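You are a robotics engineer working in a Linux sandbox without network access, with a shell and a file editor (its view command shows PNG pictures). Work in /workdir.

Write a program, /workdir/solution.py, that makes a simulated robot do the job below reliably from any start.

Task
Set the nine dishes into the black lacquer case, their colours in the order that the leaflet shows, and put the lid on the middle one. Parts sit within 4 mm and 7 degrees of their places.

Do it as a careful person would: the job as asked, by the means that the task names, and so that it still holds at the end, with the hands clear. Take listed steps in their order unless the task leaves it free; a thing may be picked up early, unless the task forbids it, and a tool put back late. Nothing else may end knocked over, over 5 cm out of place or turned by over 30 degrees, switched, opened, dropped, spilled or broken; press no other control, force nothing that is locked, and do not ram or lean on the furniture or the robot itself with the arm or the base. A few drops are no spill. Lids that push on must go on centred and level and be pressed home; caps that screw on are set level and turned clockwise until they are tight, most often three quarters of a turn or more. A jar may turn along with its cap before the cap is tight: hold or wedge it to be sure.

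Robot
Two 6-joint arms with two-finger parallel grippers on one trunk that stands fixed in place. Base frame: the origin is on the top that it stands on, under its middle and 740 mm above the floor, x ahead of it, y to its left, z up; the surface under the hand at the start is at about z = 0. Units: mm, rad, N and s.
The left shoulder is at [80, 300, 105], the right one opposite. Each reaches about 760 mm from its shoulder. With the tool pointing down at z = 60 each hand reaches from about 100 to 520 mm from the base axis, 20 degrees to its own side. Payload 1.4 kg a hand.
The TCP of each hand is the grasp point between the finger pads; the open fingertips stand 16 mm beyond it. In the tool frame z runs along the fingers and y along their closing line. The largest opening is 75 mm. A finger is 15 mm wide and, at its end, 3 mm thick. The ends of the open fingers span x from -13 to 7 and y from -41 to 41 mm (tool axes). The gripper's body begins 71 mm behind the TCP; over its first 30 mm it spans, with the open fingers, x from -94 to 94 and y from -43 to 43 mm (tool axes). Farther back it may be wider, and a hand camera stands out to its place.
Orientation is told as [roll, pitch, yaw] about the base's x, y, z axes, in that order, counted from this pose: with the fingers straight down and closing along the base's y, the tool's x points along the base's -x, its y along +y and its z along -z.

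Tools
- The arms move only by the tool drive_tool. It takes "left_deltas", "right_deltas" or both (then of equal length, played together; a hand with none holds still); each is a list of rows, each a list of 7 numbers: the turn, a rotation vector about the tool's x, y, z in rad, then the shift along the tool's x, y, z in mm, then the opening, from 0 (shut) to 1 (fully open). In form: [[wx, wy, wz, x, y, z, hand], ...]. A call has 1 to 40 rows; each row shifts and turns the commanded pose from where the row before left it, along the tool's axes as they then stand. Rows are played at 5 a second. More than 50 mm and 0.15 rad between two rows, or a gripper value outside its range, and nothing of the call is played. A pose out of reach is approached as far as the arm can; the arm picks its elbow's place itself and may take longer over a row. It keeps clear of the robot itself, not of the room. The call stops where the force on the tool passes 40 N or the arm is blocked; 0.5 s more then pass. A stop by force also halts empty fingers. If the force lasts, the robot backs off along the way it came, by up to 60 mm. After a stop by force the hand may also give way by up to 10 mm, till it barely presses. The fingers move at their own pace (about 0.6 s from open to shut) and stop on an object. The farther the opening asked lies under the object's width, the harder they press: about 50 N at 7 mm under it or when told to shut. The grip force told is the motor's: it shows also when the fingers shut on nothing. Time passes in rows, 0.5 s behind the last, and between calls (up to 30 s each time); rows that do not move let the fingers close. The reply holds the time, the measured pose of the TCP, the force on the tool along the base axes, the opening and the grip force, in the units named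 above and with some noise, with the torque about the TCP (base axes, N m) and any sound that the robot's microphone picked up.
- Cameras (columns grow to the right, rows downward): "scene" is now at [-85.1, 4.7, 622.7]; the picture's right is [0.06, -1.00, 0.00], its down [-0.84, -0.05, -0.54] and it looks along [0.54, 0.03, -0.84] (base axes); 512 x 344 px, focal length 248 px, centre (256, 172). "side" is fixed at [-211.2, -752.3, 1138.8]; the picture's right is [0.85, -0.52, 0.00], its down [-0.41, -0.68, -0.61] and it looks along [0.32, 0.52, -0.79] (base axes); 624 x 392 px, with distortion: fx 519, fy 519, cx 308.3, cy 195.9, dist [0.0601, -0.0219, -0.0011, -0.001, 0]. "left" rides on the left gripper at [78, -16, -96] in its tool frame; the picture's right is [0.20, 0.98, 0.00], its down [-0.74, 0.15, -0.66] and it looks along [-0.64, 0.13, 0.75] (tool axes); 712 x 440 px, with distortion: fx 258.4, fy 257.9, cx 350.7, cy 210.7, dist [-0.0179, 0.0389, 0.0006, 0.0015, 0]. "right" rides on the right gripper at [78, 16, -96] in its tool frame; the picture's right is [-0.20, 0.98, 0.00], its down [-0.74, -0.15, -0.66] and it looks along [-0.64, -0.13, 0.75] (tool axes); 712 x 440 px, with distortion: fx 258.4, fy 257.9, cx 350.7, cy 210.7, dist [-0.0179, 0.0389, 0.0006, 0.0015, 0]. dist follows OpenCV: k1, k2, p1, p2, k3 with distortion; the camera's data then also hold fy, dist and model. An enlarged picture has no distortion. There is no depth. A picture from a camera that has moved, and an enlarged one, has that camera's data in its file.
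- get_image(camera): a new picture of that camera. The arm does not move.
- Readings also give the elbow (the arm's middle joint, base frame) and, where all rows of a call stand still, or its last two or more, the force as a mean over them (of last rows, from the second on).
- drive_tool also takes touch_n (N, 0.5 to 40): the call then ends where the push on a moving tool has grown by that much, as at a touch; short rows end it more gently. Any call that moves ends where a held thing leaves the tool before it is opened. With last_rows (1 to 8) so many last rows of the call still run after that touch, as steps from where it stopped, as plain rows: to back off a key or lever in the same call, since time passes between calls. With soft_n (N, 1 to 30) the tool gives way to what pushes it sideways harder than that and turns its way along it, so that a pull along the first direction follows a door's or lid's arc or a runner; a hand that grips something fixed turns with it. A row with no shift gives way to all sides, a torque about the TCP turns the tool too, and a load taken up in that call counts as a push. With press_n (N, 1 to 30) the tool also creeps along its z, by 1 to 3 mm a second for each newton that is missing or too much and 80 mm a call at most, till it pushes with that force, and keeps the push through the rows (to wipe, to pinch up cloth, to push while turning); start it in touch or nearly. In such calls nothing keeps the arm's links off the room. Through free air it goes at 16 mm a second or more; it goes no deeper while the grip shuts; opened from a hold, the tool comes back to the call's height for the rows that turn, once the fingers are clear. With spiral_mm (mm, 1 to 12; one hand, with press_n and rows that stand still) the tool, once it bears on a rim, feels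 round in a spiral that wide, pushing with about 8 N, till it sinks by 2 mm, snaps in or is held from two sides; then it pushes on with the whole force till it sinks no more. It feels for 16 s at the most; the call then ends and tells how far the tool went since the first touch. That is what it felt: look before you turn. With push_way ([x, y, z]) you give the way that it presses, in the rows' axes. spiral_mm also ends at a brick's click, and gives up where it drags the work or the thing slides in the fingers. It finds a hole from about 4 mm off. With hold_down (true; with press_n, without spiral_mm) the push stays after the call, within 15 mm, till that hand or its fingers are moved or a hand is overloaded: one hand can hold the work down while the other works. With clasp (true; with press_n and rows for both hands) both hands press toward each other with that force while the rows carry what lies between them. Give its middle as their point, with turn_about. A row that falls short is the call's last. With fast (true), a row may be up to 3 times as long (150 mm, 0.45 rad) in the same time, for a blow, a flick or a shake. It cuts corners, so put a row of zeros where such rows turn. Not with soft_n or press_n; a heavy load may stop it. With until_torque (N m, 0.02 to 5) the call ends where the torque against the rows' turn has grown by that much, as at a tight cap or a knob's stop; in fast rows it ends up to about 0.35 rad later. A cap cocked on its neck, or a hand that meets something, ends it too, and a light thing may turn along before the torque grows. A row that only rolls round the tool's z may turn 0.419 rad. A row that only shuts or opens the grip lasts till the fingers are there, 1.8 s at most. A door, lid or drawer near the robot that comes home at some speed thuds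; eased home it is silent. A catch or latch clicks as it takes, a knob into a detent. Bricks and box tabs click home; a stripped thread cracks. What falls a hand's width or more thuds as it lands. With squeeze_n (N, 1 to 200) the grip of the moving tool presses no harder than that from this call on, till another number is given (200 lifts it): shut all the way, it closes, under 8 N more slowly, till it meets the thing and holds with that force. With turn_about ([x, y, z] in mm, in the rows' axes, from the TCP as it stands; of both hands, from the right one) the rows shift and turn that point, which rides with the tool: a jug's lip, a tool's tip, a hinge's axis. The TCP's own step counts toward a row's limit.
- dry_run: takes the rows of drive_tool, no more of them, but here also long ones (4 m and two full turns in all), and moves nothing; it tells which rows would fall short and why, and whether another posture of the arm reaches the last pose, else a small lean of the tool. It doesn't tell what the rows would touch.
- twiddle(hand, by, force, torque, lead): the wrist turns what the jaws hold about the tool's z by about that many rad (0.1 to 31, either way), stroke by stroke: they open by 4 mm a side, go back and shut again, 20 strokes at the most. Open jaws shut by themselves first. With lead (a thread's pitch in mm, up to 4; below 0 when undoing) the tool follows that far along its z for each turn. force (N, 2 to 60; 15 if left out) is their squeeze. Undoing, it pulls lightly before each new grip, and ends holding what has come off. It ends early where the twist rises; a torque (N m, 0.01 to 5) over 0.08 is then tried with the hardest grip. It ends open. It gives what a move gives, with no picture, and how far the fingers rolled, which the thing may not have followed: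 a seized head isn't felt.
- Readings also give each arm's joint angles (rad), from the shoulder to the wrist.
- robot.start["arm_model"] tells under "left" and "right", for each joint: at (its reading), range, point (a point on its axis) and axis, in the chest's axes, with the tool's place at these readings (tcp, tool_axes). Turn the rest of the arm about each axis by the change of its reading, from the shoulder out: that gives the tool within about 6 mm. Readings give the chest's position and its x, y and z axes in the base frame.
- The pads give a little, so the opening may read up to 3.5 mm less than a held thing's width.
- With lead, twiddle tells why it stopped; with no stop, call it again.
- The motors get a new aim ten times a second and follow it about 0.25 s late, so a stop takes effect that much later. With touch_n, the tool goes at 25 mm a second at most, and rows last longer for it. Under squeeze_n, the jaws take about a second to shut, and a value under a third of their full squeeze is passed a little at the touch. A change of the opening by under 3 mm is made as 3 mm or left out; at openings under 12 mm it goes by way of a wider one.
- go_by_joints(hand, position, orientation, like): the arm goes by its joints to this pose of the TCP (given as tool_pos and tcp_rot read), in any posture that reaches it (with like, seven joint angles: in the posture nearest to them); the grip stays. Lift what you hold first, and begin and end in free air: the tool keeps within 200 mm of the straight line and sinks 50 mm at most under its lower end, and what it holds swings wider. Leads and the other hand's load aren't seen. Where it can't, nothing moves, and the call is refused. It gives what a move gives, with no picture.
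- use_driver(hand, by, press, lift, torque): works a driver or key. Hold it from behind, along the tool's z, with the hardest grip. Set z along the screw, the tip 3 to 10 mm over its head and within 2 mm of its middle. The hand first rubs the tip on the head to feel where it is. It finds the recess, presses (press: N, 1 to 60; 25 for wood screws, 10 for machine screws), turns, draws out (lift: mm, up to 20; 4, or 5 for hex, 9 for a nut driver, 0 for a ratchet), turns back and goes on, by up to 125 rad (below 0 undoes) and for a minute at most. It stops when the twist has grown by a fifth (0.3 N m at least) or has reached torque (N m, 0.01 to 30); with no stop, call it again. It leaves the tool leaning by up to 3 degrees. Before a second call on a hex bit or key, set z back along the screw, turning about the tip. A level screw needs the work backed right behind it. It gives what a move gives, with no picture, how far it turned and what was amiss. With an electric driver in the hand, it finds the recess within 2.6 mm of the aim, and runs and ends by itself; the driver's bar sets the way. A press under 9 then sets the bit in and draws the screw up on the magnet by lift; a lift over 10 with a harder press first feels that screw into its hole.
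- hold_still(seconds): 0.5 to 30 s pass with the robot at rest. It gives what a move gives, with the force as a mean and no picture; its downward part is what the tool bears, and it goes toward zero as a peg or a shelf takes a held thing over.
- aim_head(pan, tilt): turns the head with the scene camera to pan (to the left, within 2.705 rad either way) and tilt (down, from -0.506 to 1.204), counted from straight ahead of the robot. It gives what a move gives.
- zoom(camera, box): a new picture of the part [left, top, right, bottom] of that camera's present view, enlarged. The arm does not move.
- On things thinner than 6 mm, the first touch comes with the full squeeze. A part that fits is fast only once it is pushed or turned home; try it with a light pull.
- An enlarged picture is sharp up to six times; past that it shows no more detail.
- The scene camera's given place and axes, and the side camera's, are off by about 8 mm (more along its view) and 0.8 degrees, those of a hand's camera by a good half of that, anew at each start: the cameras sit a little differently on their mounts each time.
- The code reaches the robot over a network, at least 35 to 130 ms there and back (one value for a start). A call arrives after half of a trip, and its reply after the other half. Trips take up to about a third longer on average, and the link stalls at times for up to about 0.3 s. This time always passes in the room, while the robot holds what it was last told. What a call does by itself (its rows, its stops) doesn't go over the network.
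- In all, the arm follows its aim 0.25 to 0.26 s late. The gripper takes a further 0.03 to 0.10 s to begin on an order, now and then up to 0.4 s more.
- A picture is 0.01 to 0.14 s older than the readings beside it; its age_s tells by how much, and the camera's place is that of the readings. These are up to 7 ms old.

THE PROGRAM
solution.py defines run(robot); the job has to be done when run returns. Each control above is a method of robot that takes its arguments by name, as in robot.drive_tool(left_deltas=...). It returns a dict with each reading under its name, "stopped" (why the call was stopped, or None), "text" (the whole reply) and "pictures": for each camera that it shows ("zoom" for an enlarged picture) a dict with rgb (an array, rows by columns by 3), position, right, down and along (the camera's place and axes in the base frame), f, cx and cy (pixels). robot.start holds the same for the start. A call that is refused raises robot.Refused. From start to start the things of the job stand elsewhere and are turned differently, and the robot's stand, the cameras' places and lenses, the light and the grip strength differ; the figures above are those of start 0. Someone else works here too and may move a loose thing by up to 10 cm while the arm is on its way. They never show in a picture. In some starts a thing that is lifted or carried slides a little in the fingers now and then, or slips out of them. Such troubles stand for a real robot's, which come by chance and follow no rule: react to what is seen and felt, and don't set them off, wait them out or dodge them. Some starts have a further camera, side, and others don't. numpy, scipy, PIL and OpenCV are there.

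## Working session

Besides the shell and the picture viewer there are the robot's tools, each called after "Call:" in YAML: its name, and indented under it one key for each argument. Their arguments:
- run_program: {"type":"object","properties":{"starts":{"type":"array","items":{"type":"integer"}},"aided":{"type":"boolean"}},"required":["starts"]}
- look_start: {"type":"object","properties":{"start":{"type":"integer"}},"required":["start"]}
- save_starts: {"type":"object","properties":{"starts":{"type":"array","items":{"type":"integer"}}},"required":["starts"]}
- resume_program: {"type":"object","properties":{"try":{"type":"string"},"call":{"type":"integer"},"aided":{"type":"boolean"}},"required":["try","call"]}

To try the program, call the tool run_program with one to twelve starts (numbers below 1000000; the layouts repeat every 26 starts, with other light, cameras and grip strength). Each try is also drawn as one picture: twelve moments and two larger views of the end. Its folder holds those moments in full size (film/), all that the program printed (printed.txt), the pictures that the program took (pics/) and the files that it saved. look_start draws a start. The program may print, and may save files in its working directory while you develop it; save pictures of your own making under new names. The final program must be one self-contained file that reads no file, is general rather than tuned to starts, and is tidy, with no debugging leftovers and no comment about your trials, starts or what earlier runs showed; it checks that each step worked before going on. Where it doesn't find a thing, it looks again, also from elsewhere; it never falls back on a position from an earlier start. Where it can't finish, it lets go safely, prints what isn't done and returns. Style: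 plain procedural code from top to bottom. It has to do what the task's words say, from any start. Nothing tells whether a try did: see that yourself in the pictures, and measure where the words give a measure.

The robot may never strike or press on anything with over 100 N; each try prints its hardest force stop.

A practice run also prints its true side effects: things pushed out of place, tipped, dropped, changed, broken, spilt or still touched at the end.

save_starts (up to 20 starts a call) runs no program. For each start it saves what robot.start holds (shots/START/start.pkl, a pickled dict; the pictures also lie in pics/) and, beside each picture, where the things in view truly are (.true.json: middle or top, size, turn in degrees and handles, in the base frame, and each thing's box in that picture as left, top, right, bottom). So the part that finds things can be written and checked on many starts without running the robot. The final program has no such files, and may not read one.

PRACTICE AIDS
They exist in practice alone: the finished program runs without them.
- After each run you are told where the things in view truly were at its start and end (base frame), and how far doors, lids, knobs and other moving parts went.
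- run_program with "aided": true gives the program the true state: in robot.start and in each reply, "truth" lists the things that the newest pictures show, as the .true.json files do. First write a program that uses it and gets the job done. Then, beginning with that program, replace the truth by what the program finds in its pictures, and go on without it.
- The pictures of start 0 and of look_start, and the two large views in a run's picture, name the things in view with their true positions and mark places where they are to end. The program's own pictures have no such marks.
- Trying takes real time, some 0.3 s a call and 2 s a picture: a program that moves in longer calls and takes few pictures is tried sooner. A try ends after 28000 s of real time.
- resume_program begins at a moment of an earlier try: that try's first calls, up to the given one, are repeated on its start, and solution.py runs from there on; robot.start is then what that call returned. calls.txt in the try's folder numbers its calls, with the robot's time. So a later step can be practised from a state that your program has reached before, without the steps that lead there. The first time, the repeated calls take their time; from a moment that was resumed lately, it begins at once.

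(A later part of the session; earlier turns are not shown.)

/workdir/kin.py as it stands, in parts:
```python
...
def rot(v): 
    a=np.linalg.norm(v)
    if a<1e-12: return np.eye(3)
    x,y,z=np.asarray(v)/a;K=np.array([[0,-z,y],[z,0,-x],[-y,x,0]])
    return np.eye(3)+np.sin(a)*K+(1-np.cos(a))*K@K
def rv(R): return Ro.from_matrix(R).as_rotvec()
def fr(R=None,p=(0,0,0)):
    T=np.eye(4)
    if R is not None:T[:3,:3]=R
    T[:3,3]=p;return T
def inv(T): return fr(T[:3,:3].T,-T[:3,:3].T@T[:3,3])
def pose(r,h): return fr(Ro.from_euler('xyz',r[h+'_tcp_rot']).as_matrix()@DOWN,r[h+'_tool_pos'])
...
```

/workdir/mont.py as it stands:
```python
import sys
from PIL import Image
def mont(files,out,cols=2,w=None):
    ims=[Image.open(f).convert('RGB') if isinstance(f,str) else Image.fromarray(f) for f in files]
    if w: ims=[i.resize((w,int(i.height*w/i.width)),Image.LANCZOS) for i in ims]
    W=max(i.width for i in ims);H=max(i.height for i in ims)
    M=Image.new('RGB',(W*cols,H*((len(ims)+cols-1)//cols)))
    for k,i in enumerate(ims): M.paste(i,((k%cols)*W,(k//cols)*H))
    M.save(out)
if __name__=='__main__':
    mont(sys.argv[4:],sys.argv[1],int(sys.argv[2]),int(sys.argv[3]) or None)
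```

View /workdir/m1.png

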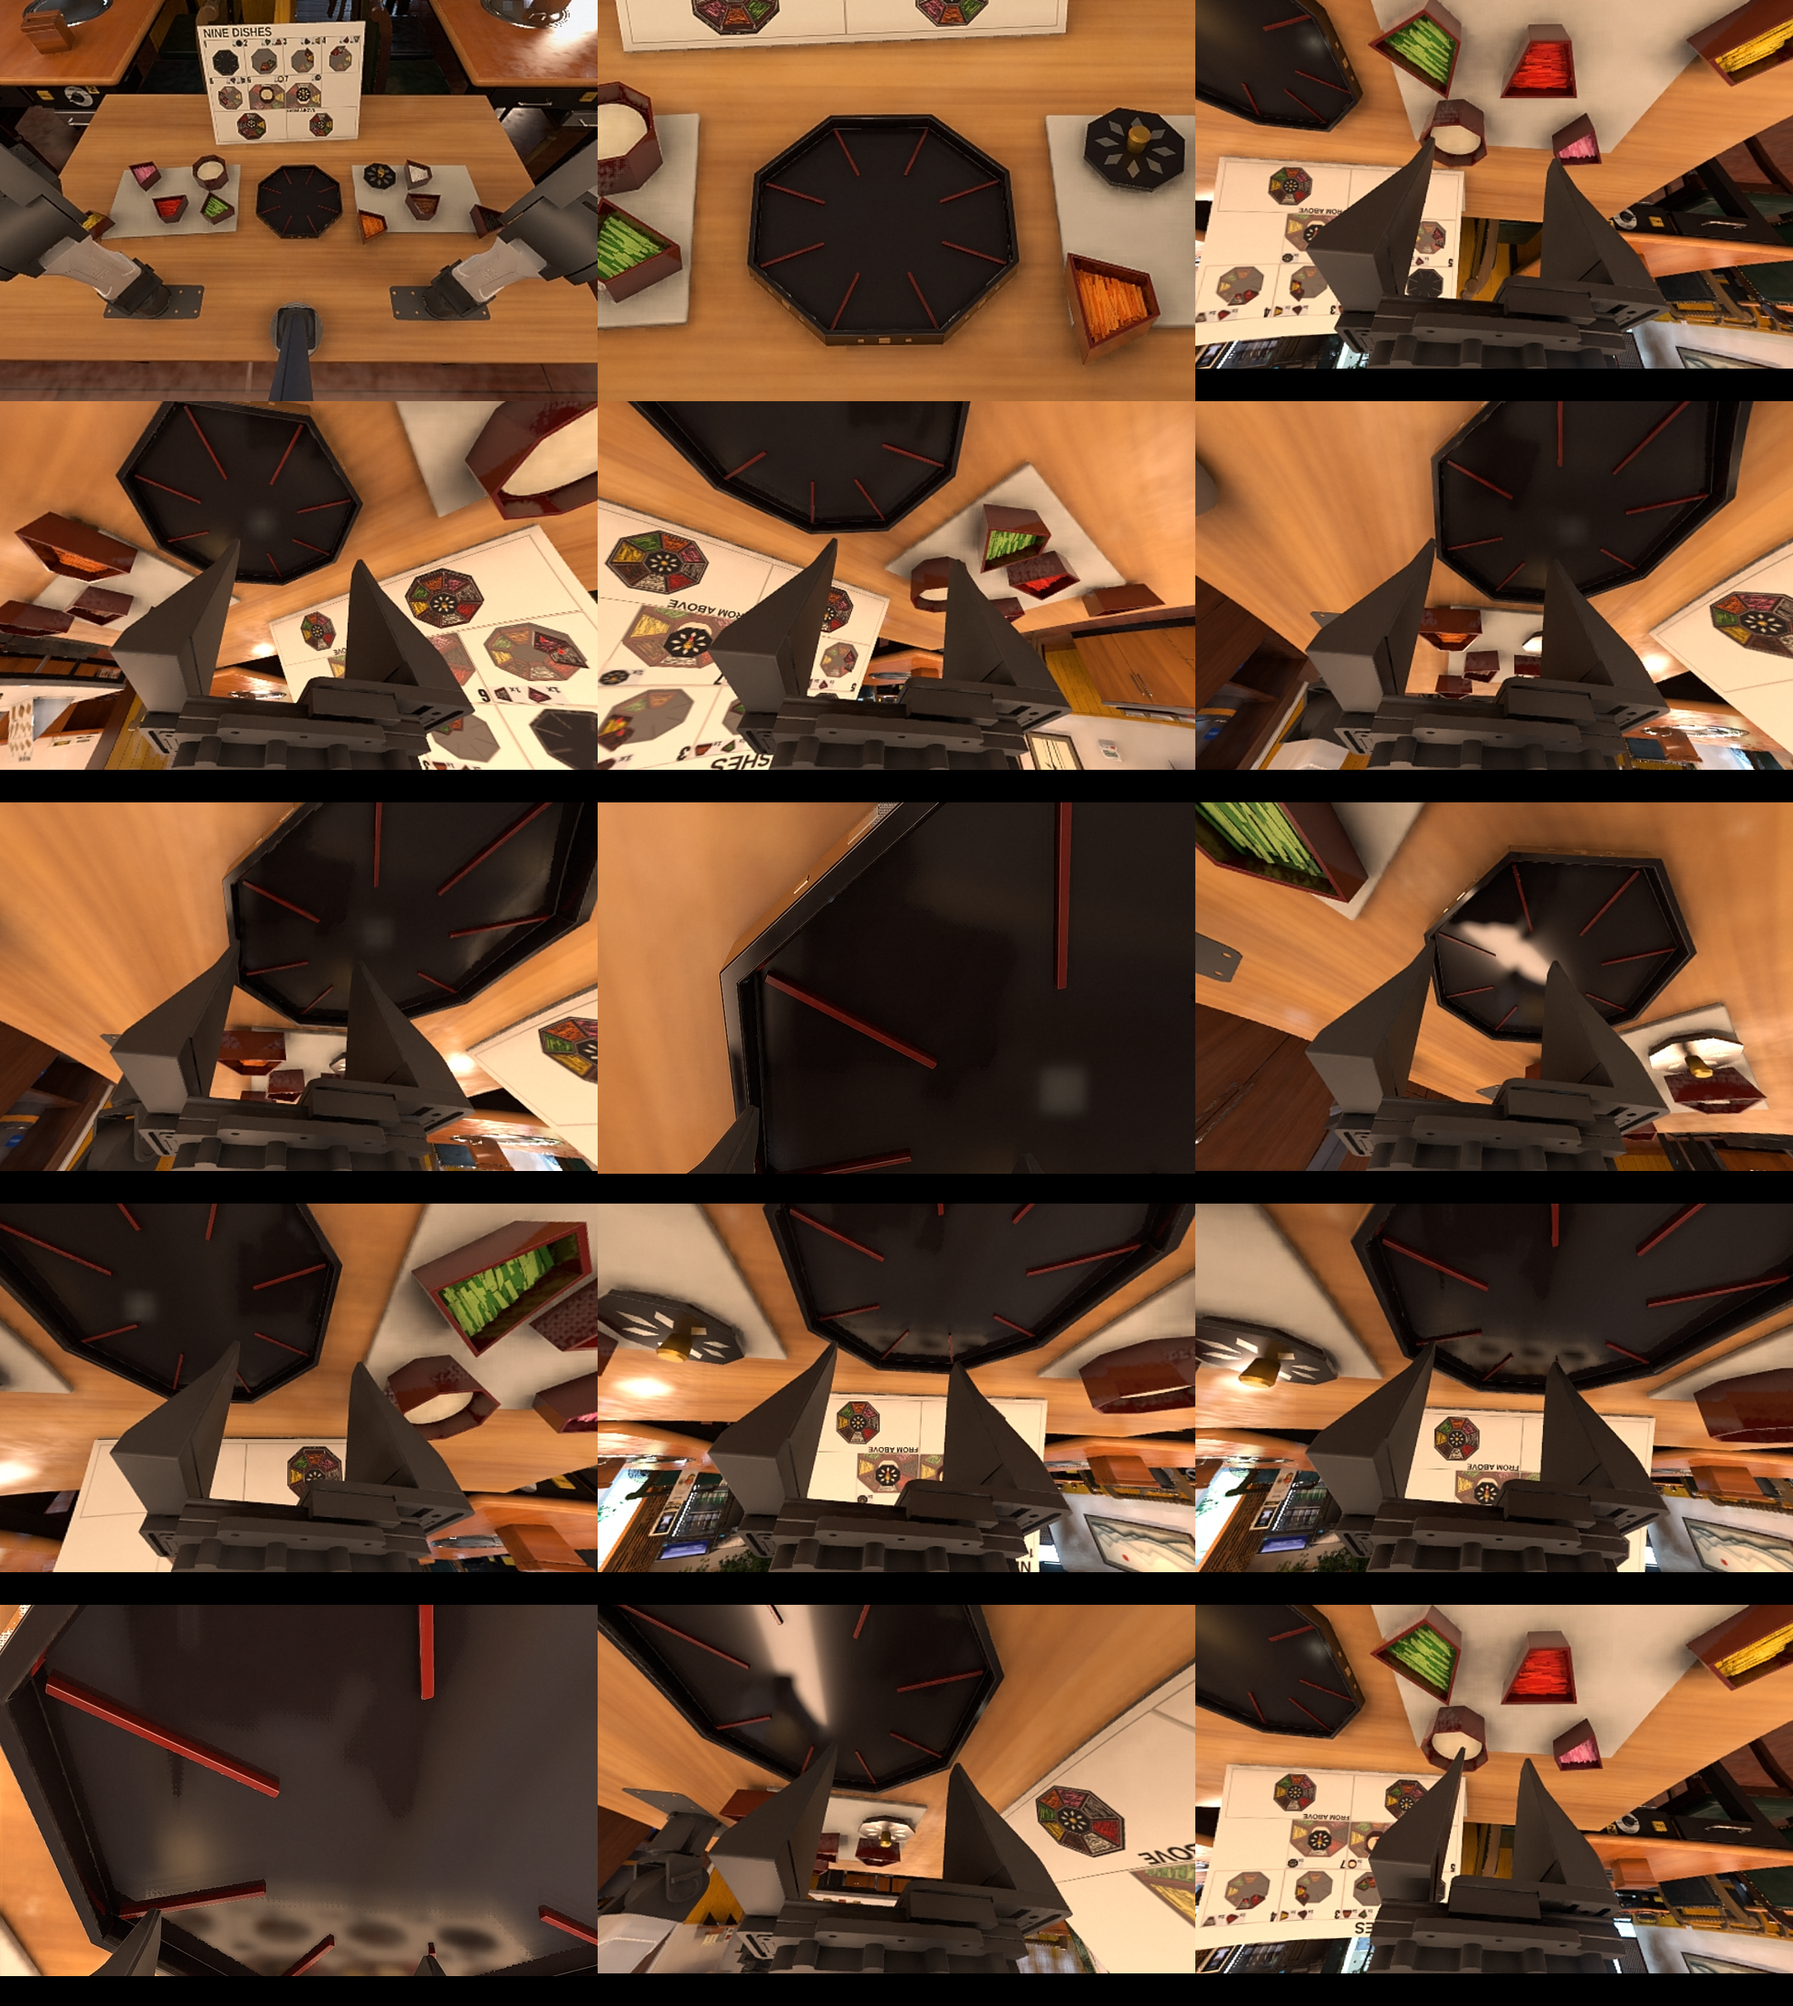

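```bash
cd /workdir; cat > geo.py <<'E'
import cv2, pickle, json, numpy as np
from kin import *
from PIL import Image
def campose(p):
    R=Ro.from_matrix(np.c_[p['right'],p['down'],p['along']]).as_matrix();return fr(R,p['position'])
def proj(p,Xc):
    x=Xc[...,0]/Xc[...,2];y=Xc[...,1]/Xc[...,2]
    if 'dist' in p:
        k1,k2,p1,p2,k3=p['dist'];r=x*x+y*y;s=1+r*(k1+r*(k2+r*k3))
        x,y=x*s+2*p1*x*y+p2*(r+2*x*x),y*s+p1*(r+2*y*y)+2*p2*x*y
    return np.stack([p['cx']+p['f']*x,p['cy']+p.get('fy',p['f'])*y],-1)
def app(T,X): return X@T[:3,:3].T+T[:3,3]
def loadpic(f):
    p=json.load(open(f[:-4]+'.json'));p={k:(np.array(v) if isinstance(v,list) else v) for k,v in p.items()};p['rgb']=np.array(Image.open(f).convert('RGB'));return p
def octa(a,z): 
    t=np.pi/8+np.arange(8)*np.pi/4;return np.c_[a/np.cos(np.pi/8)*np.cos(t),a/np.cos(np.pi/8)*np.sin(t),np.full(8,z)]
def loop(P): return [(P[i],P[(i+1)%len(P)]) for i in range(len(P))]
def draw(p,T,segs,k=2,col=(0,255,255),im=None,off=.5):
    if im is None: im=cv2.resize(p['rgb'],None,fx=k,fy=k,interpolation=cv2.INTER_CUBIC)
    for a,b in segs:
        X=app(T,a+np.linspace(0,1,12)[:,None]*(b-a))
        if X[:,2].min()<10: continue
        u=(proj(p,X)-off+.5)*k-.5
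        if np.abs(u).max()<1e4: cv2.polylines(im,[np.int32(u*16)],False,col,1,cv2.LINE_AA,4)
    return im
E
python3 -c "
from geo import *
from mont import mont
L=pickle.load(open('runs/006_start0/log.pkl','rb'))
z=[l for l in L['log'] if l['tag']=='casez']
g=lambda a:np.uint8(255*(a/255)**.6)
a=z[0]['pic']['rgb'];b=z[1]['pic']['rgb']
c=loadpic('runs/003_start0/pics/009_zoom.png')['rgb'];d=loadpic('runs/003_start0/pics/006_zoom.png')['rgb']
R=lambda x:cv2.resize(g(x),(800,600),interpolation=cv2.INTER_CUBIC)
mont([R(a[150:330,120:360]),R(b[40:250,0:280]),R(c[60:210,140:340]),R(d[230:330,150:283])],'m1.png',2)
print({k:v for k,v in z[0]['pic'].items() if k!='rgb'})
"
```

```text
{'position': array([226.3,  93.3, 129.8]), 'right': array([ 0.9778,  0.2081, -0.0264]), 'down': array([ 0.1469, -0.5895,  0.7943]), 'along': array([ 0.1498, -0.7805, -0.607 ]), 'f': 573.2, 'cx': 336.4, 'cy': 466.3, 'age_s': 0.104}
```

View /workdir/m1.png

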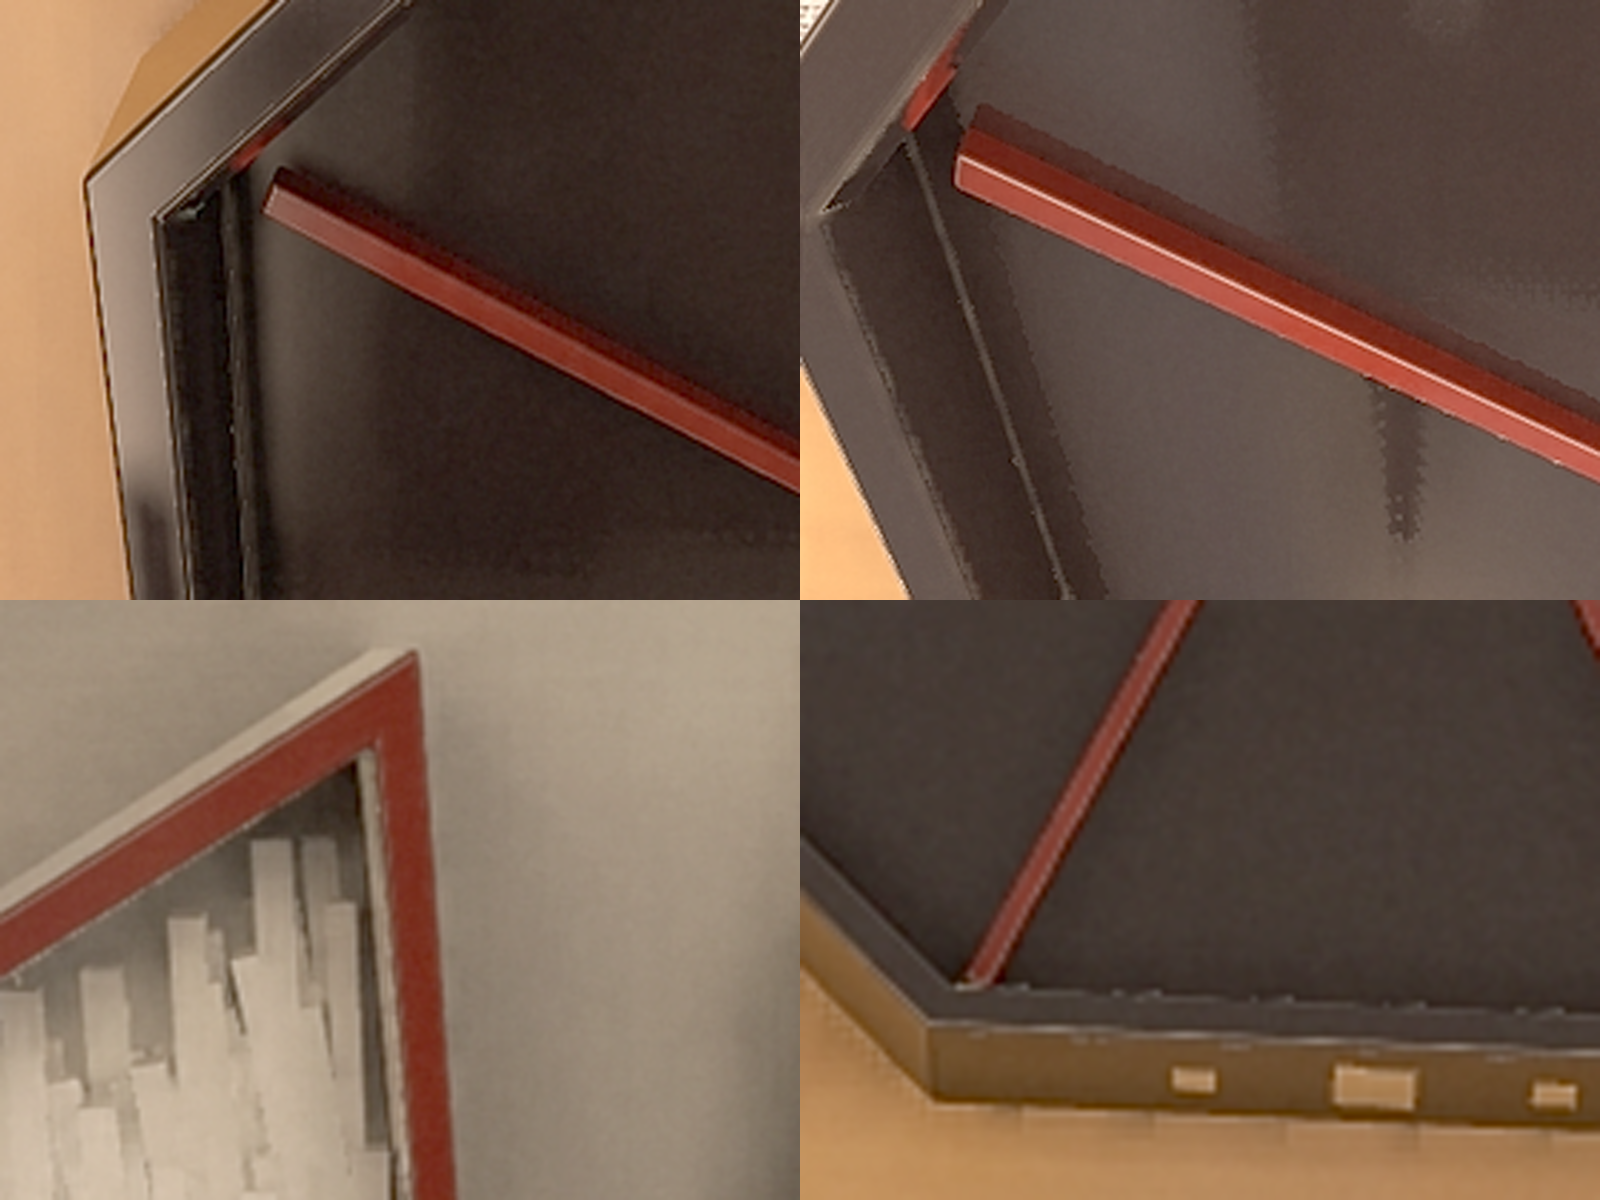

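```bash
cd /workdir; cat > cal.py <<'E'
from geo import *
from scipy.optimize import least_squares
from scipy.ndimage import gaussian_filter1d
from mont import mont
def case_segs(g):
    A,H,w,zr,r0,r1,rw=g['A'],g['H'],g['w'],g['zr'],g['r0'],g['r1'],g['rw']
    S=[];up=np.array([0,0,1.])
    for a,b in loop(octa(A,H)):
        n=(a+b)*[1,1,0];n/=np.linalg.norm(n);S.append((a,b,-n,'dark',None))
    for a,b in loop(octa(A-w,H)):
        n=(a+b)*[1,1,0];n/=np.linalg.norm(n);S.append((a,b,n,'any',None))
    for a,b in loop(octa(g['Ab'],0)):
        n=(a+b)*[1,1,0];n/=np.linalg.norm(n);S.append((a,b,up,'any',n))
    for k in range(8):
        t=np.pi/8+k*np.pi/4;e=np.array([np.cos(t),np.sin(t),0]);n=np.array([-e[1],e[0],0])
        for s in(1,-1):
            S.append((e*r0+s*n*rw/2+up*zr,e*r1+s*n*rw/2+up*zr,-s*n,'red',None))
            S.append((e*r0+s*n*rw/2+up*g['zf'],e*r1+s*n*rw/2+up*g['zf'],up,'red',s*n))
        S.append((e*r0-n*rw/2+up*zr,e*r0+n*rw/2+up*zr,e,'red',None))
    return S
def chunks(S,L=12):
    out=[]
    for i,(a,b,n,k,f) in enumerate(S):
        m=max(1,int(round(np.linalg.norm(b-a)/L)))
        for j in range(m): out.append((i,(j+.15)/m,(j+.85)/m))
    return out
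def pts(S,C):
    a=np.array([S[i][0]+(S[i][1]-S[i][0])*t for i,t,u in C]);b=np.array([S[i][0]+(S[i][1]-S[i][0])*u for i,t,u in C]);return a,b
def measure(p,T,S,C,R,mask=None,off=.5):
    a,b=pts(S,C);Xa,Xb=app(T,a),app(T,b);ua,ub=proj(p,Xa)-off,proj(p,Xb)-off
    ui=proj(p,app(T,(a+b)/2+.5*np.array([S[i][2] for i,_,_ in C])))-off;um=proj(p,(Xa+Xb)/2)-off
    d=ub-ua;d/=np.linalg.norm(d,axis=1)[:,None];n=np.c_[-d[:,1],d[:,0]];n*=np.sign(((ui-um)*n).sum(1))[:,None]
    s=np.arange(-R-3,R+3.01,.25);t=np.linspace(0,1,9)
    U=(ua[:,None,None]+(ub-ua)[:,None,None]*t[None,None,:,None]+(um-(ua+ub)/2)[:,None,None]+n[:,None,None]*s[None,:,None,None]).astype(np.float32)
    im=np.sqrt(p['rgb'].astype(np.float32))*16
    P=cv2.remap(im,U.reshape(len(C),-1,2),None,cv2.INTER_LINEAR).reshape(len(C),len(s),9,3).mean(2)
    G=gaussian_filter1d(P,3,axis=1,order=1)*4
    mag=np.linalg.norm(G,axis=2);red=G@[1,-2,1.];lum=G.sum(2)
    kind=np.array([S[i][3] for i,_,_ in C])
    E=np.where((kind=='red')[:,None],mag*(red>0),np.where((kind=='dark')[:,None],mag*(lum<0),mag))
    W=np.exp(-.5*(s/(R*.7))**2)*(np.abs(s)<=R)
    pk=(E>=np.roll(E,1,1))&(E>np.roll(E,-1,1));j=np.argmax(np.sqrt(E)*W*pk,1);k=np.arange(len(C));j=np.clip(j,1,len(s)-2)
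    e0,e1,e2=mag[k,j-1],mag[k,j],mag[k,j+1];sub=np.clip((e0-e2)/(2*(e0-2*e1+e2)-1e-9),-.5,.5)
    o=s[j]+sub*.25;h,w=im.shape[:2];c=inv(T)[:3,3]
    ok=(E[k,j]>3)&pk[k,j]&(Xa[:,2]>20)&(Xb[:,2]>20)
    for u in(ua,ub): ok&=(u[:,0]>3)&(u[:,0]<w-4)&(u[:,1]>3)&(u[:,1]<h-4)
    for q,(i,_,_) in enumerate(C):
        if S[i][4] is not None:
            v=c-a[q];ok[q]&=v@S[i][4]/np.linalg.norm(v)>.25
    if mask is not None: ok&=mask(um,(a+b)/2,c)
    return um+n*o[:,None]+off,n,ok,np.minimum(1,e1/12)
def step(T,x): return T@fr(rot(x[3:]/100),x[:3])
def fit(p,T,S,C,Rs,mask=None):
    a,b=pts(S,C);X=(a+b)/2
    for R in Rs:
        u,n,ok,w=measure(p,T,S,C,R,mask)
        f=lambda x:np.r_[(((proj(p,app(step(T,x),X))-u)*n).sum(1)*w)[ok],x*.02]
        r=least_squares(f,np.zeros(6),loss='cauchy',f_scale=max(.3,R/5));T=step(T,r.x)
    return T,(u,n,ok,w),r.fun[:-6]
def fingermask(l):
    p=l['pic']
    def m(u,X,c):
        if l['cam']=='scene': return np.ones(len(u),bool)
        y=(u[:,1]-p['cy'])/p['f'];return y<-.14
    return m
if __name__=='__main__':
    g=dict(A=107.5,Ab=107.5,H=18,w=4,zr=6,zf=4,r0=52,r1=108,rw=2);S=case_segs(g);C=chunks(S);V=[];ims=[]
    for run in('006_start0','006_start5'):
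        L=pickle.load(open(f'runs/{run}/log.pkl','rb'));t=[x for x in L['truth'] if 'case' in x['name']][0]
        W=fr(rot([0,0,np.radians(t['yaw'])]),[*t['centre'][:2],0])
        for l in L['log']:
            if l['tag'] not in('case','casez','z'): continue
            p=l['pic'];T0=inv(campose(p))@W;z=p['f']/258 if l['cam']!='scene' else 1
            if l['tag']=='casez': T0=last
            S0=[s for s in S if s[3]=='dark' or(s[3]=='red' and s[4] is None)];C0=chunks(S0)
            T,_,_=fit(p,T0,S0,C0,[25,20,14,10,6,4] if l['tag']!='casez' else[4],fingermask(l))
            T,m,res=fit(p,T,S,C,[3*z,2*z,2*z],fingermask(l));last=T
            true=W@inv(T);E=inv(campose(p))@true
            if l['cam']!='scene':
                tool=pose(l['r'],l['cam']);Xh=inv(tool)@campose(p);tt=true@inv(Xh);Et=inv(tool)@tt
                print(run,l['cam'],l['tag'],len(res),np.median(np.abs(res)).round(2),'q',np.round(l['r'][l['cam']+'_joint angles'],1),'tool dp',(tt[:3,3]-tool[:3,3]).round(1),'rot base',np.degrees(rv(tt[:3,:3]@tool[:3,:3].T)).round(1),'rot tool',np.degrees(rv(Et[:3,:3])).round(1))
            else: print('scene',len(res),np.median(np.abs(res)),E[:3,3].round(1),np.degrees(rv(E[:3,:3])).round(2))
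            V.append((l,T,W,run));ims.append(draw(p,T,[s[:2] for s in S],1))
    pickle.dump(V,open('V.pkl','wb'));mont(ims[:12],'m1.png',3,600)
E
python3 cal.py
```

```text
scene 237 0.5607108105445677 [ 15.5   1.4 -16.1] [ 0.19 -0.98  0.16]
006_start0 left case 143 0.59 q [0.8 0.1 0.  1.7 1.  1.6 0. ] tool dp [ 2.8  7.1 -1.6] rot base [ 3.8  0.2 -3.3] rot tool [-1.5  2.8  3.9]
006_start0 left case 112 0.61 q [0.8 0.2 0.  1.6 1.3 1.9 1.4] tool dp [0.8 1.8 0.9] rot base [ 3.8  0.1 -2.9] rot tool [-2.2 -2.   3.7]
006_start0 left case 90 0.54 q [ 1.   0.3  0.   1.6  1.   1.5 -0.5] tool dp [ 2.9  7.9 -3.8] rot base [ 4.7 -3.3 -2. ] rot tool [-2.9  4.7  2.7]
006_start0 left case 72 0.42 q [ 1.   0.3  0.   1.7  0.9  1.5 -0.5] tool dp [ 5.5  6.6 -4.6] rot base [ 5.5 -2.1 -2.9] rot tool [-1.5  5.4  3.4]
006_start0 left casez 38 0.51 q [ 1.   0.3  0.   1.7  0.9  1.5 -0.5] tool dp [ 5.8  6.1 -5.9] rot base [ 6.7 -0.6 -3.6] rot tool [0.1 6.7 3.8]
006_start0 left case 77 0.5 q [ 0.8  0.3  0.   1.7  1.2  1.5 -1.6] tool dp [ 2.9  2.2 -0.7] rot base [ 6.2 -1.7 -3.5] rot tool [3.9 5.4 3.1]
006_start0 left case 78 0.44 q [0.7 0.3 0.  1.6 1.1 1.6 0.7] tool dp [ 0.5  4.3 -2.4] rot base [ 2.   0.7 -3.9] rot tool [-1.7  0.7  4.1]
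006_start0 left case 76 0.49 q [1.  0.5 0.  1.3 1.1 1.9 0.9] tool dp [10.7 15.1 -6.7] rot base [-3.1  2.5 -7.2] rot tool [5.6 2.4 5.5]
006_start0 left case 44 0.39 q [1.  0.5 0.  1.4 0.9 1.9 0.9] tool dp [-2.7 16.8  5.9] rot base [-7.2  8.9 -1.2] rot tool [ 7.1  8.8 -1.8]
006_start0 left casez 36 1.04 q [1.  0.5 0.  1.4 0.9 1.9 0.9] tool dp [-2.  18.3 11.9] rot base [-5.6 11.2 -3.3] rot tool [ 6.5 11.2  0.7]
006_start0 left case 90 0.63 q [ 0.8  0.5  0.   1.4  1.   1.3 -0.8] tool dp [ 1.5  5.2 -2.7] rot base [ 4.7 -0.3 -3.5] rot tool [0.8 4.7 3.4]
006_start0 right case 137 0.47 q [ 0.8  0.1  0.   1.7  1.   1.6 -0. ] tool dp [ 3.3  3.  -3.7] rot base [-1.  -3.8  3.5] rot tool [ 2.3 -2.  -4.3]
006_start0 right case 114 0.53 q [0.8 0.2 0.  1.6 1.3 1.9 1.4] tool dp [-3.7 -0.2 -0.6] rot base [-1.8 -1.4  3.1] rot tool [-0.2 -2.1 -3.2]
006_start0 right case 92 0.47 q [ 1.   0.3  0.   1.7  1.   1.5 -0.5] tool dp [ 0.2  3.9 -0.6] rot base [ 0.1 -3.1  3.6] rot tool [ 2.3 -0.1 -4.2]
006_start0 right case 53 0.51 q [ 1.   0.3  0.   1.8  0.9  1.5 -0.5] tool dp [2.2 2.2 0. ] rot base [ 1.9 -1.7  5.5] rot tool [ 0.5 -2.  -5.7]
006_start0 right casez 44 0.66 q [ 1.   0.3  0.   1.8  0.9  1.5 -0.5] tool dp [3.3 1.3 1.7] rot base [ 1.3 -1.5  4. ] rot tool [ 0.7 -1.3 -4.2]
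006_start0 right case 93 0.41 q [ 0.8  0.3  0.   1.7  1.2  1.5 -1.6] tool dp [1.1 6.4 2.3] rot base [ 0.3 -1.3  3.9] rot tool [ 0.7  0.8 -3.9]
006_start0 right case 80 0.42 q [0.7 0.3 0.  1.6 1.1 1.6 0.7] tool dp [ 1.7 -3.5 -5.3] rot base [ 1.  -1.5  4.5] rot tool [-1.4 -1.5 -4.4]
006_start0 right case 111 0.39 q [1.  0.5 0.  1.4 1.1 1.9 0.9] tool dp [ 2.4 -2.2 -1.6] rot base [-1.3 -1.5  4. ] rot tool [-0.3 -1.5 -4.2]
006_start0 right case 64 0.32 q [1.  0.5 0.  1.5 0.9 1.9 0.9] tool dp [-0.2  0.   1.2] rot base [-1.  -0.9  3.9] rot tool [-0.6 -0.9 -4. ]
006_start0 right casez 46 0.51 q [1.  0.5 0.  1.5 0.9 1.9 0.9] tool dp [0.4 0.6 0.3] rot base [-1.1 -1.3  4.2] rot tool [-0.6 -1.3 -4.3]
006_start0 right case 94 0.47 q [ 0.7  0.5  0.   1.4  1.   1.3 -0.8] tool dp [ 3.9  5.6 -1.5] rot base [ 1.1 -2.7  3.7] rot tool [ 1.4 -1.  -4.4]
scene 241 0.569542268996048 [ -0.5   3.4 -14.5] [ 0.51 -0.34 -0.45]
006_start5 left case 143 0.48 q [ 0.7  0.1  0.   1.7  1.   1.6 -0.1] tool dp [-6.1  9.3 -0.2] rot base [-0.2  3.5  2.5] rot tool [ 1.8  2.3 -3.2]
006_start5 left case 120 0.58 q [0.8 0.2 0.  1.6 1.3 1.8 1.3] tool dp [-9.3 -6.6  3.6] rot base [0.1 0.  4. ] rot tool [-1.3 -0.1 -3.8]
006_start5 left case 113 0.49 q [ 1.   0.3  0.   1.6  1.   1.5 -0.6] tool dp [-6.4 11.7 -1.6] rot base [ 2.4 -0.1  4. ] rot tool [-0.9  2.5 -3.9]
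006_start5 left case 56 0.37 q [ 1.   0.3  0.   1.7  0.9  1.5 -0.6] tool dp [-9.4 18.1  1.9] rot base [ 0.3 -0.6  2.4] rot tool [-1.1  0.3 -2.2]
006_start5 left casez 47 0.81 q [ 1.   0.3  0.   1.7  0.9  1.5 -0.6] tool dp [-8.8 15.1  1. ] rot base [5.1 0.7 4. ] rot tool [-0.2  5.2 -4. ]
006_start5 left case 77 0.51 q [ 0.7  0.3  0.   1.7  1.2  1.5 -1.7] tool dp [0.2 9.3 3.3] rot base [ 3.5 -1.   4.3] rot tool [ 1.6  2.9 -4.5]
006_start5 left case 83 0.61 q [0.6 0.4 0.  1.6 1.1 1.6 0.6] tool dp [-8.5  1.9  0.5] rot base [-1.5  1.5  2.7] rot tool [ 1.3  1.5 -2.8]
006_start5 left case 109 0.47 q [0.9 0.5 0.  1.3 1.  1.9 0.9] tool dp [-12.3   1.3  -1. ] rot base [-0.2 -0.3  3. ] rot tool [-0.9 -0.3 -2.8]
006_start5 left case 81 0.38 q [0.9 0.5 0.  1.4 0.9 1.9 0.9] tool dp [-7.9  2.4 -1.3] rot base [-0.5  1.8  3.4] rot tool [-0.8  1.8 -3.3]
006_start5 left casez 56 0.35 q [0.9 0.5 0.  1.4 0.9 1.9 0.9] tool dp [-7.8  2.1 -1.8] rot base [-0.3  1.1  3.4] rot tool [-1.1  1.1 -3.3]
006_start5 left case 106 0.55 q [ 0.7  0.5  0.   1.3  1.1  1.3 -0.8] tool dp [-5.  13.9 -0.5] rot base [0.3 2.5 2.6] rot tool [ 1.4  0.3 -3.3]
006_start5 right case 151 0.5 q [ 0.8  0.2  0.   1.6  1.   1.6 -0. ] tool dp [-5.9  6.4 -0.8] rot base [ 1.  -3.3  1.7] rot tool [ 1.1 -3.  -2.1]
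006_start5 right case 117 0.52 q [0.8 0.3 0.  1.5 1.3 1.9 1.4] tool dp [-7.6 14.   2.4] rot base [-0.2 -2.3  0.8] rot tool [-1.3 -2.  -0.5]
006_start5 right case 97 0.37 q [ 1.   0.4  0.   1.5  1.1  1.5 -0.6] tool dp [-7.1  6.  -1.3] rot base [ 1.3 -3.1  1.5] rot tool [ 2.7 -1.3 -2.1]
006_start5 right case 67 0.29 q [ 1.   0.4  0.   1.6  0.9  1.5 -0.6] tool dp [-6.6  5.  -1.1] rot base [ 1.5 -3.1  1.7] rot tool [ 2.7 -1.6 -2.2]
006_start5 right casez 43 0.61 q [ 1.   0.4  0.   1.6  0.9  1.5 -0.6] tool dp [-5.4  4.7 -1.1] rot base [ 2.2 -1.8  1.7] rot tool [ 1.4 -2.2 -2. ]
006_start5 right case 101 0.39 q [ 0.8  0.4  0.   1.6  1.2  1.5 -1.6] tool dp [-3.3  2.   5.9] rot base [ 0.6 -3.2  1.7] rot tool [ 2.4  2.1 -1.9]
006_start5 right case 88 0.4 q [0.7 0.4 0.  1.5 1.2 1.6 0.7] tool dp [-6.   7.3 -1.7] rot base [ 1.3 -1.9  2.1] rot tool [-1.5 -1.9 -2. ]
006_start5 right case 110 0.33 q [1.  0.6 0.  1.2 1.1 1.9 0.9] tool dp [-6.5 12.   0.1] rot base [-0.5 -1.3  0.4] rot tool [ 0.3 -1.2 -0.5]
006_start5 right case 70 0.41 q [1.  0.6 0.  1.3 1.  1.9 0.9] tool dp [-5.6  9.8 -1.5] rot base [ 0.4 -1.5  1.3] rot tool [-0.9 -1.5 -1. ]
006_start5 right casez 54 0.36 q [1.  0.6 0.  1.3 1.  1.9 0.9] tool dp [-5.7  9.7 -2.2] rot base [ 0.6 -2.6  1.6] rot tool [-1.2 -2.6 -1.3]
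006_start5 right case 95 0.56 q [ 0.7  0.6  0.   1.2  1.1  1.3 -0.8] tool dp [-5.2  7.7 -1.1] rot base [ 0.4 -2.9  2.2] rot tool [ 2.  -0.4 -3. ]
```

View /workdir/m1.png

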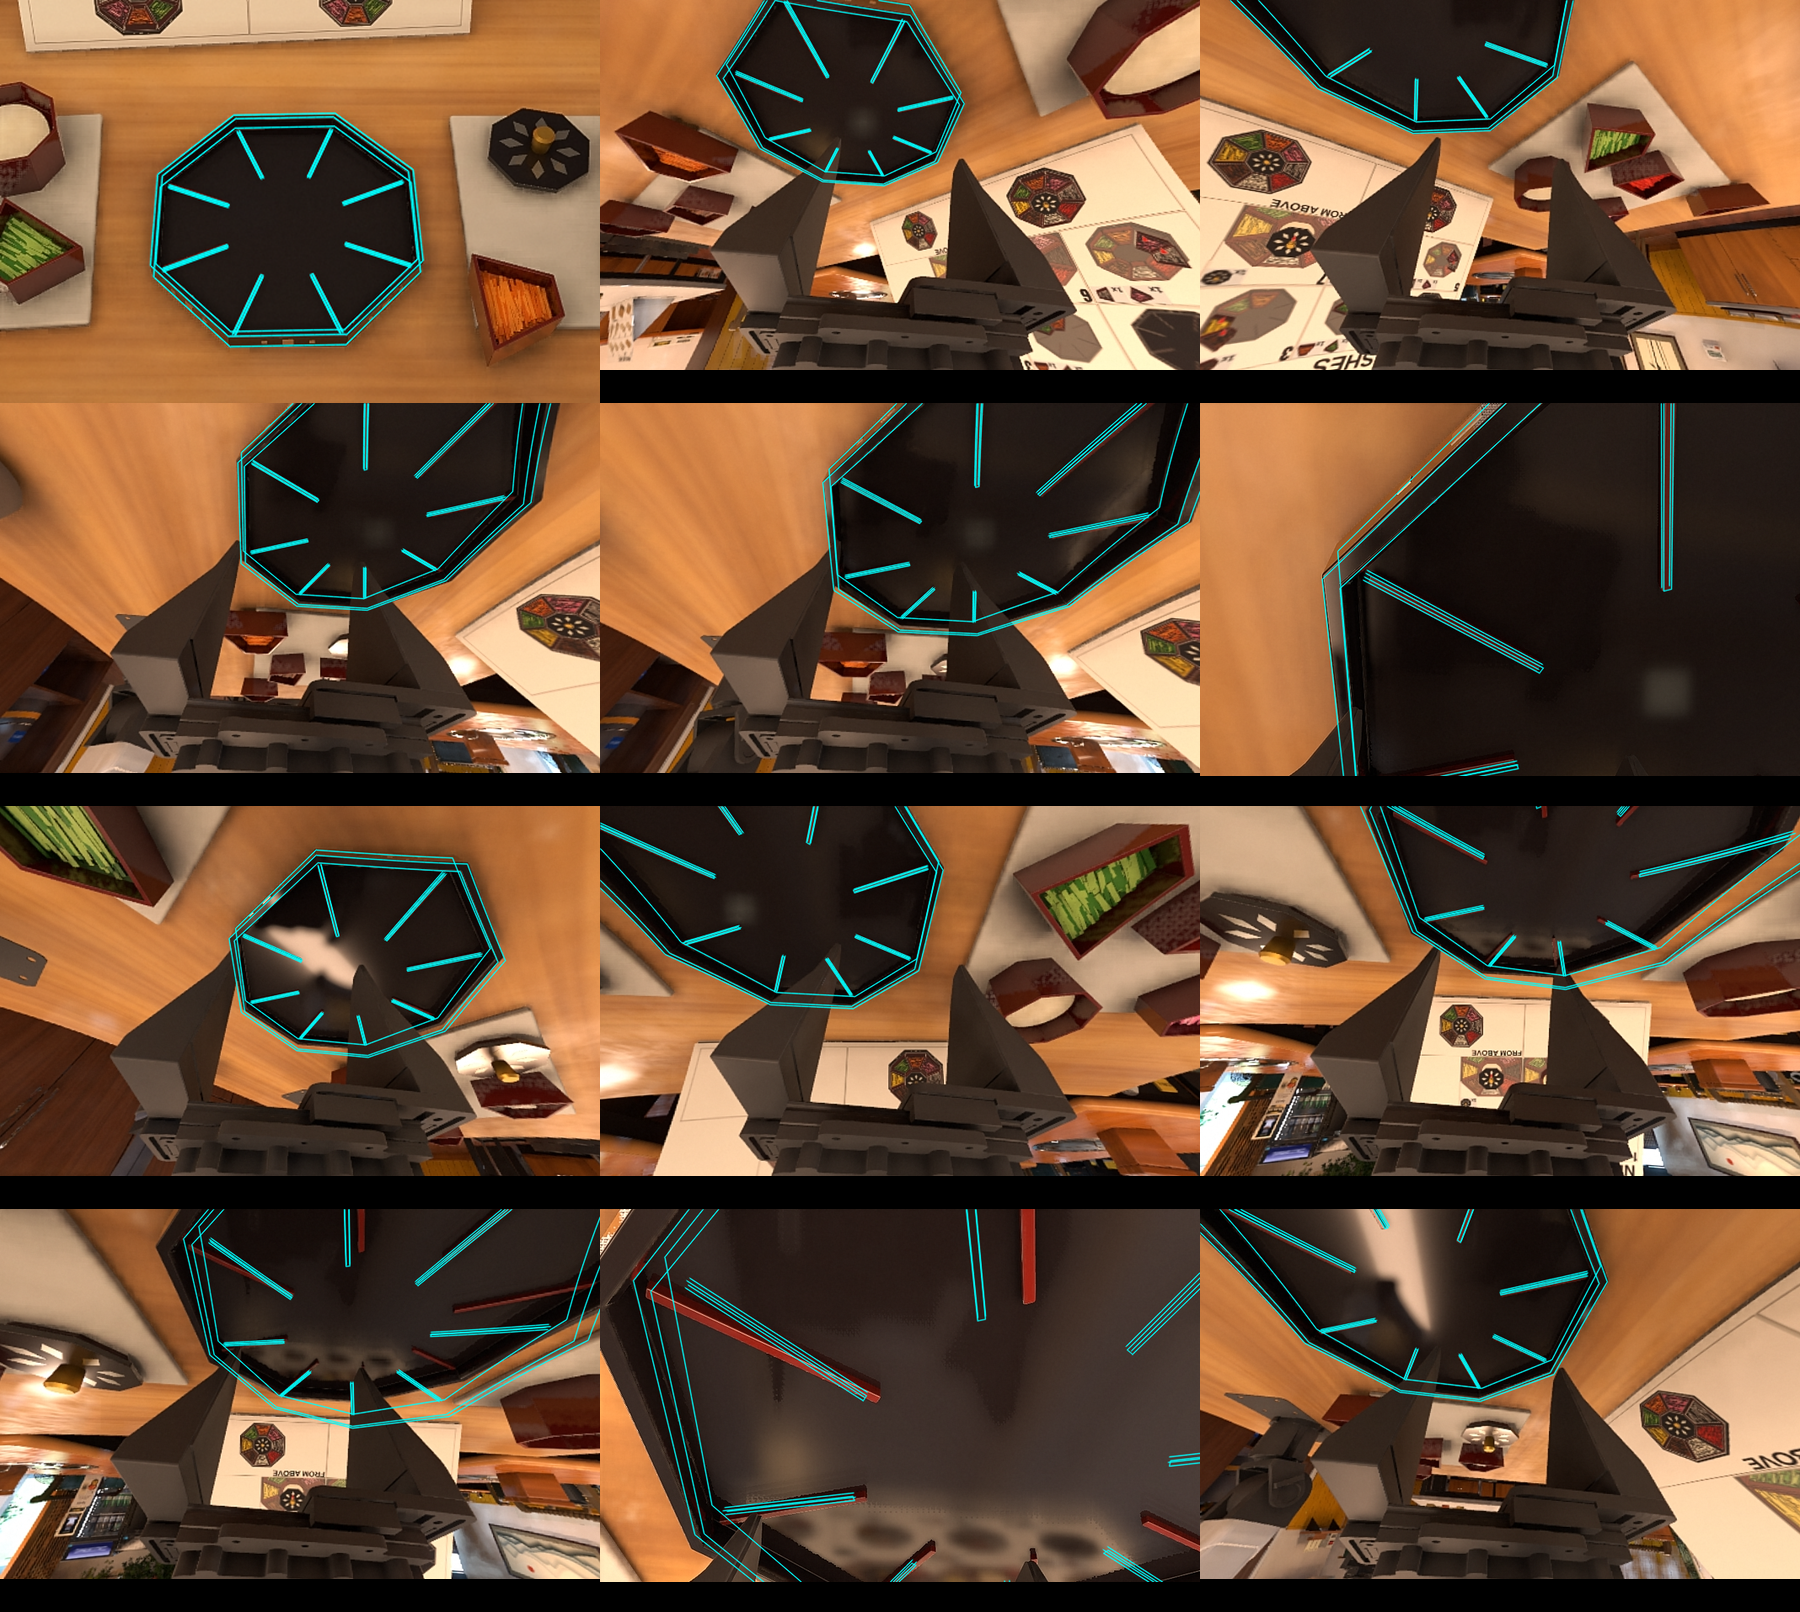

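```bash
cd /workdir; cat > cal2.py <<'E'
from cal import *
from scipy.sparse import lil_matrix
def bundle(V,segs,g,keys,iters=5,R0=3,mask=fingermask,L=12,extra=None):
    for it in range(iters):
        S=segs(g);C=chunks(S,L);M=[]
        for v in V:
            l=v[0];z=max(1,l['pic']['f']/258*.7) if l['cam']!='scene' else 1
            v[1],m,res=fit(l['pic'],v[1],S,C,[R0*z if it<2 else 1.7*z],mask(l));M.append(m)
        def f(x):
            gg=dict(g);gg.update(zip(keys,x));a,b=pts(segs(gg),C);X=(a+b)/2;out=[]
            for k,(v,(u,n,ok,w)) in enumerate(zip(V,M)):
                out.append((((proj(v[0]['pic'],app(step(v[1],x[len(keys)+6*k:][:6]),X))-u)*n).sum(1)*w)[ok])
            return np.concatenate(out)
        N=[m[2].sum() for m in M];J=lil_matrix((sum(N),len(keys)+6*len(V)));J[:,:len(keys)]=1;o=0
        for k,n in enumerate(N): J[o:o+n,len(keys)+6*k:len(keys)+6*k+6]=1;o+=n
        r=least_squares(f,np.r_[[g[k] for k in keys],np.zeros(6*len(V))],loss='cauchy',f_scale=.4,jac_sparsity=J,max_nfev=25,x_scale='jac')
        g.update(zip(keys,r.x))
        for k,v in enumerate(V): v[1]=step(v[1],r.x[len(keys)+6*k:][:6])
        print({k:round(float(g[k]),2) for k in keys},np.median(np.abs(r.fun)).round(3),flush=True)
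    return g
if __name__=='__main__':
    V=[list(v) for v in pickle.load(open('V.pkl','rb'))];V=[v for i,v in enumerate(V) if i not in(8,9,10,27,28)]
    g=dict(A=107.5,Ab=107.5,H=18,w=4,zr=6,zf=4,r0=52,r1=108,rw=2)
    g=bundle(V,case_segs,g,['w','zr','zf','r0','rw','H','Ab'],7)
    S=case_segs(g);ims=[]
    for l,T,W,run in V:
        if l['cam']=='scene': E=inv(campose(l['pic']))@W@inv(T);print('scene',E[:3,3].round(1),np.degrees(rv(E[:3,:3])).round(2));continue
        tool=pose(l['r'],l['cam']);Xh=inv(tool)@campose(l['pic']);tt=W@inv(T)@inv(Xh)
        print(run,l['cam'],l['tag'],(tt[:3,3]-tool[:3,3]).round(1),np.degrees(rv(tt[:3,:3]@tool[:3,:3].T)).round(1))
        if l['tag']=='casez': ims.append(draw(l['pic'],T,[s[:2] for s in S],2))
    pickle.dump(V,open('V2.pkl','wb'));mont(ims[:2],'m1.png',1)
E
time python3 cal2.py
```

```text
{'w': 4.47, 'zr': 6.23, 'zf': 4.39, 'r0': 52.22, 'rw': 2.29, 'H': 17.69, 'Ab': 108.57} 0.457
{'w': 4.65, 'zr': 6.34, 'zf': 4.89, 'r0': 52.29, 'rw': 2.5, 'H': 17.47, 'Ab': 108.64} 0.399
{'w': 4.73, 'zr': 6.37, 'zf': 5.36, 'r0': 52.24, 'rw': 2.61, 'H': 17.35, 'Ab': 108.55} 0.314
{'w': 4.76, 'zr': 6.35, 'zf': 5.92, 'r0': 52.24, 'rw': 2.72, 'H': 17.26, 'Ab': 108.48} 0.27
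{'w': 4.77, 'zr': 6.35, 'zf': 6.2, 'r0': 52.25, 'rw': 2.81, 'H': 17.18, 'Ab': 108.46} 0.243
{'w': 4.77, 'zr': 6.37, 'zf': 6.29, 'r0': 52.24, 'rw': 2.82, 'H': 17.12, 'Ab': 108.47} 0.238
{'w': 4.78, 'zr': 6.42, 'zf': 6.36, 'r0': 52.23, 'rw': 2.83, 'H': 17.04, 'Ab': 108.48} 0.241
scene [  6.    5.1 -13.9] [ 0.45 -0.25 -0.22]
006_start0 left case [ 0.8  6.  -1.2] [ 4.  -0.7 -2.6]
006_start0 left case [ 1.8  4.4 -1.3] [ 3.2 -0.1 -3.6]
006_start0 left case [ 3.5  8.8 -4.1] [ 3.3 -3.  -2.7]
006_start0 left case [ 5.5  7.2 -4.5] [ 4.7 -1.9 -3.4]
006_start0 left casez [ 6.4  8.1 -3.8] [ 3.7 -0.6 -3.5]
006_start0 left case [ 3.9  2.2 -1.1] [ 5.5 -0.6 -3.6]
006_start0 left case [ 0.9  3.5 -2.4] [ 2.5  0.6 -4. ]
006_start0 left case [ 0.1  6.4 -2.7] [ 3.1 -1.1 -3. ]
006_start0 right case [ 6.1  2.7 -3.7] [-0.7 -2.5  3.5]
006_start0 right case [-2.4 -3.9 -3.5] [-0.8 -1.6  4.1]
006_start0 right case [1.  3.  0.3] [ 0.8 -2.5  3.5]
006_start0 right case [3.7 0.5 3.7] [2.1 0.1 5.9]
006_start0 right casez [2.9 1.4 2. ] [ 0.8 -2.2  3.9]
006_start0 right case [2.7 5.1 2.5] [ 1.6 -0.1  4.3]
006_start0 right case [ 2.2 -2.3 -5.5] [ 0.5 -1.8  4.5]
006_start0 right case [ 2.3 -4.9 -2. ] [-0.4 -2.4  4.9]
006_start0 right case [ 1.3 -0.2  0.9] [-1.1 -0.4  3.4]
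006_start0 right casez [ 0.3 -0.1  0.5] [-1.1 -1.6  4. ]
006_start0 right case [ 5.   7.3 -4.1] [ 0.8 -2.1  4.2]
scene [ -3.7   4.7 -12.6] [ 0.57 -0.11 -0.55]
006_start5 left case [-8.8  9.4 -0.3] [-0.4  2.1  3. ]
006_start5 left case [-7.7 -4.6  1.7] [-0.3  0.1  3.5]
006_start5 left case [-6.2 13.6 -1.2] [ 1.1 -0.2  3.5]
006_start5 left case [ 2.  10.8  3.5] [1.9 0.4 3.6]
006_start5 left case [-9.7  0.3  3.3] [-0.3  1.1  3.1]
006_start5 left case [-10.3   1.4  -2.1] [-0.1  0.2  3.3]
006_start5 left case [-7.8  2.8 -1.4] [-0.5  0.4  3.3]
006_start5 left casez [-7.1  1.5 -1. ] [0.6 2.  3.7]
006_start5 left case [-4.  11.9 -2.1] [0.9 2.9 3. ]
006_start5 right case [-6.7  8.4 -0. ] [ 0.5 -3.8  1.2]
006_start5 right case [-6.3 11.2 -0.7] [ 0.3 -2.6  1.5]
006_start5 right case [-4.6  6.   1.5] [ 1.  -1.5  1.9]
006_start5 right case [-6.   4.9 -0.5] [ 2.6 -2.7  1.9]
006_start5 right casez [-5.2  5.4 -1.2] [ 2.1 -1.7  1.6]
006_start5 right case [-1.8  0.7  5.7] [ 2.  -2.1  2. ]
006_start5 right case [-5.9  8.  -2.7] [ 0.9 -2.8  2.2]
006_start5 right case [-5.2 10.9 -0.5] [-0.2 -1.3  0.6]
006_start5 right case [-5.4 10.3 -1.5] [-0.1 -1.5  0.8]
006_start5 right casez [-6.3  9.4 -1.2] [ 0.4 -3.9  1.3]
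006_start5 right case [-6.6  8.3 -1.9] [ 0.7 -3.4  2.1]
real	0m23.410s
user	0m21.646s
sys	0m1.097s
```

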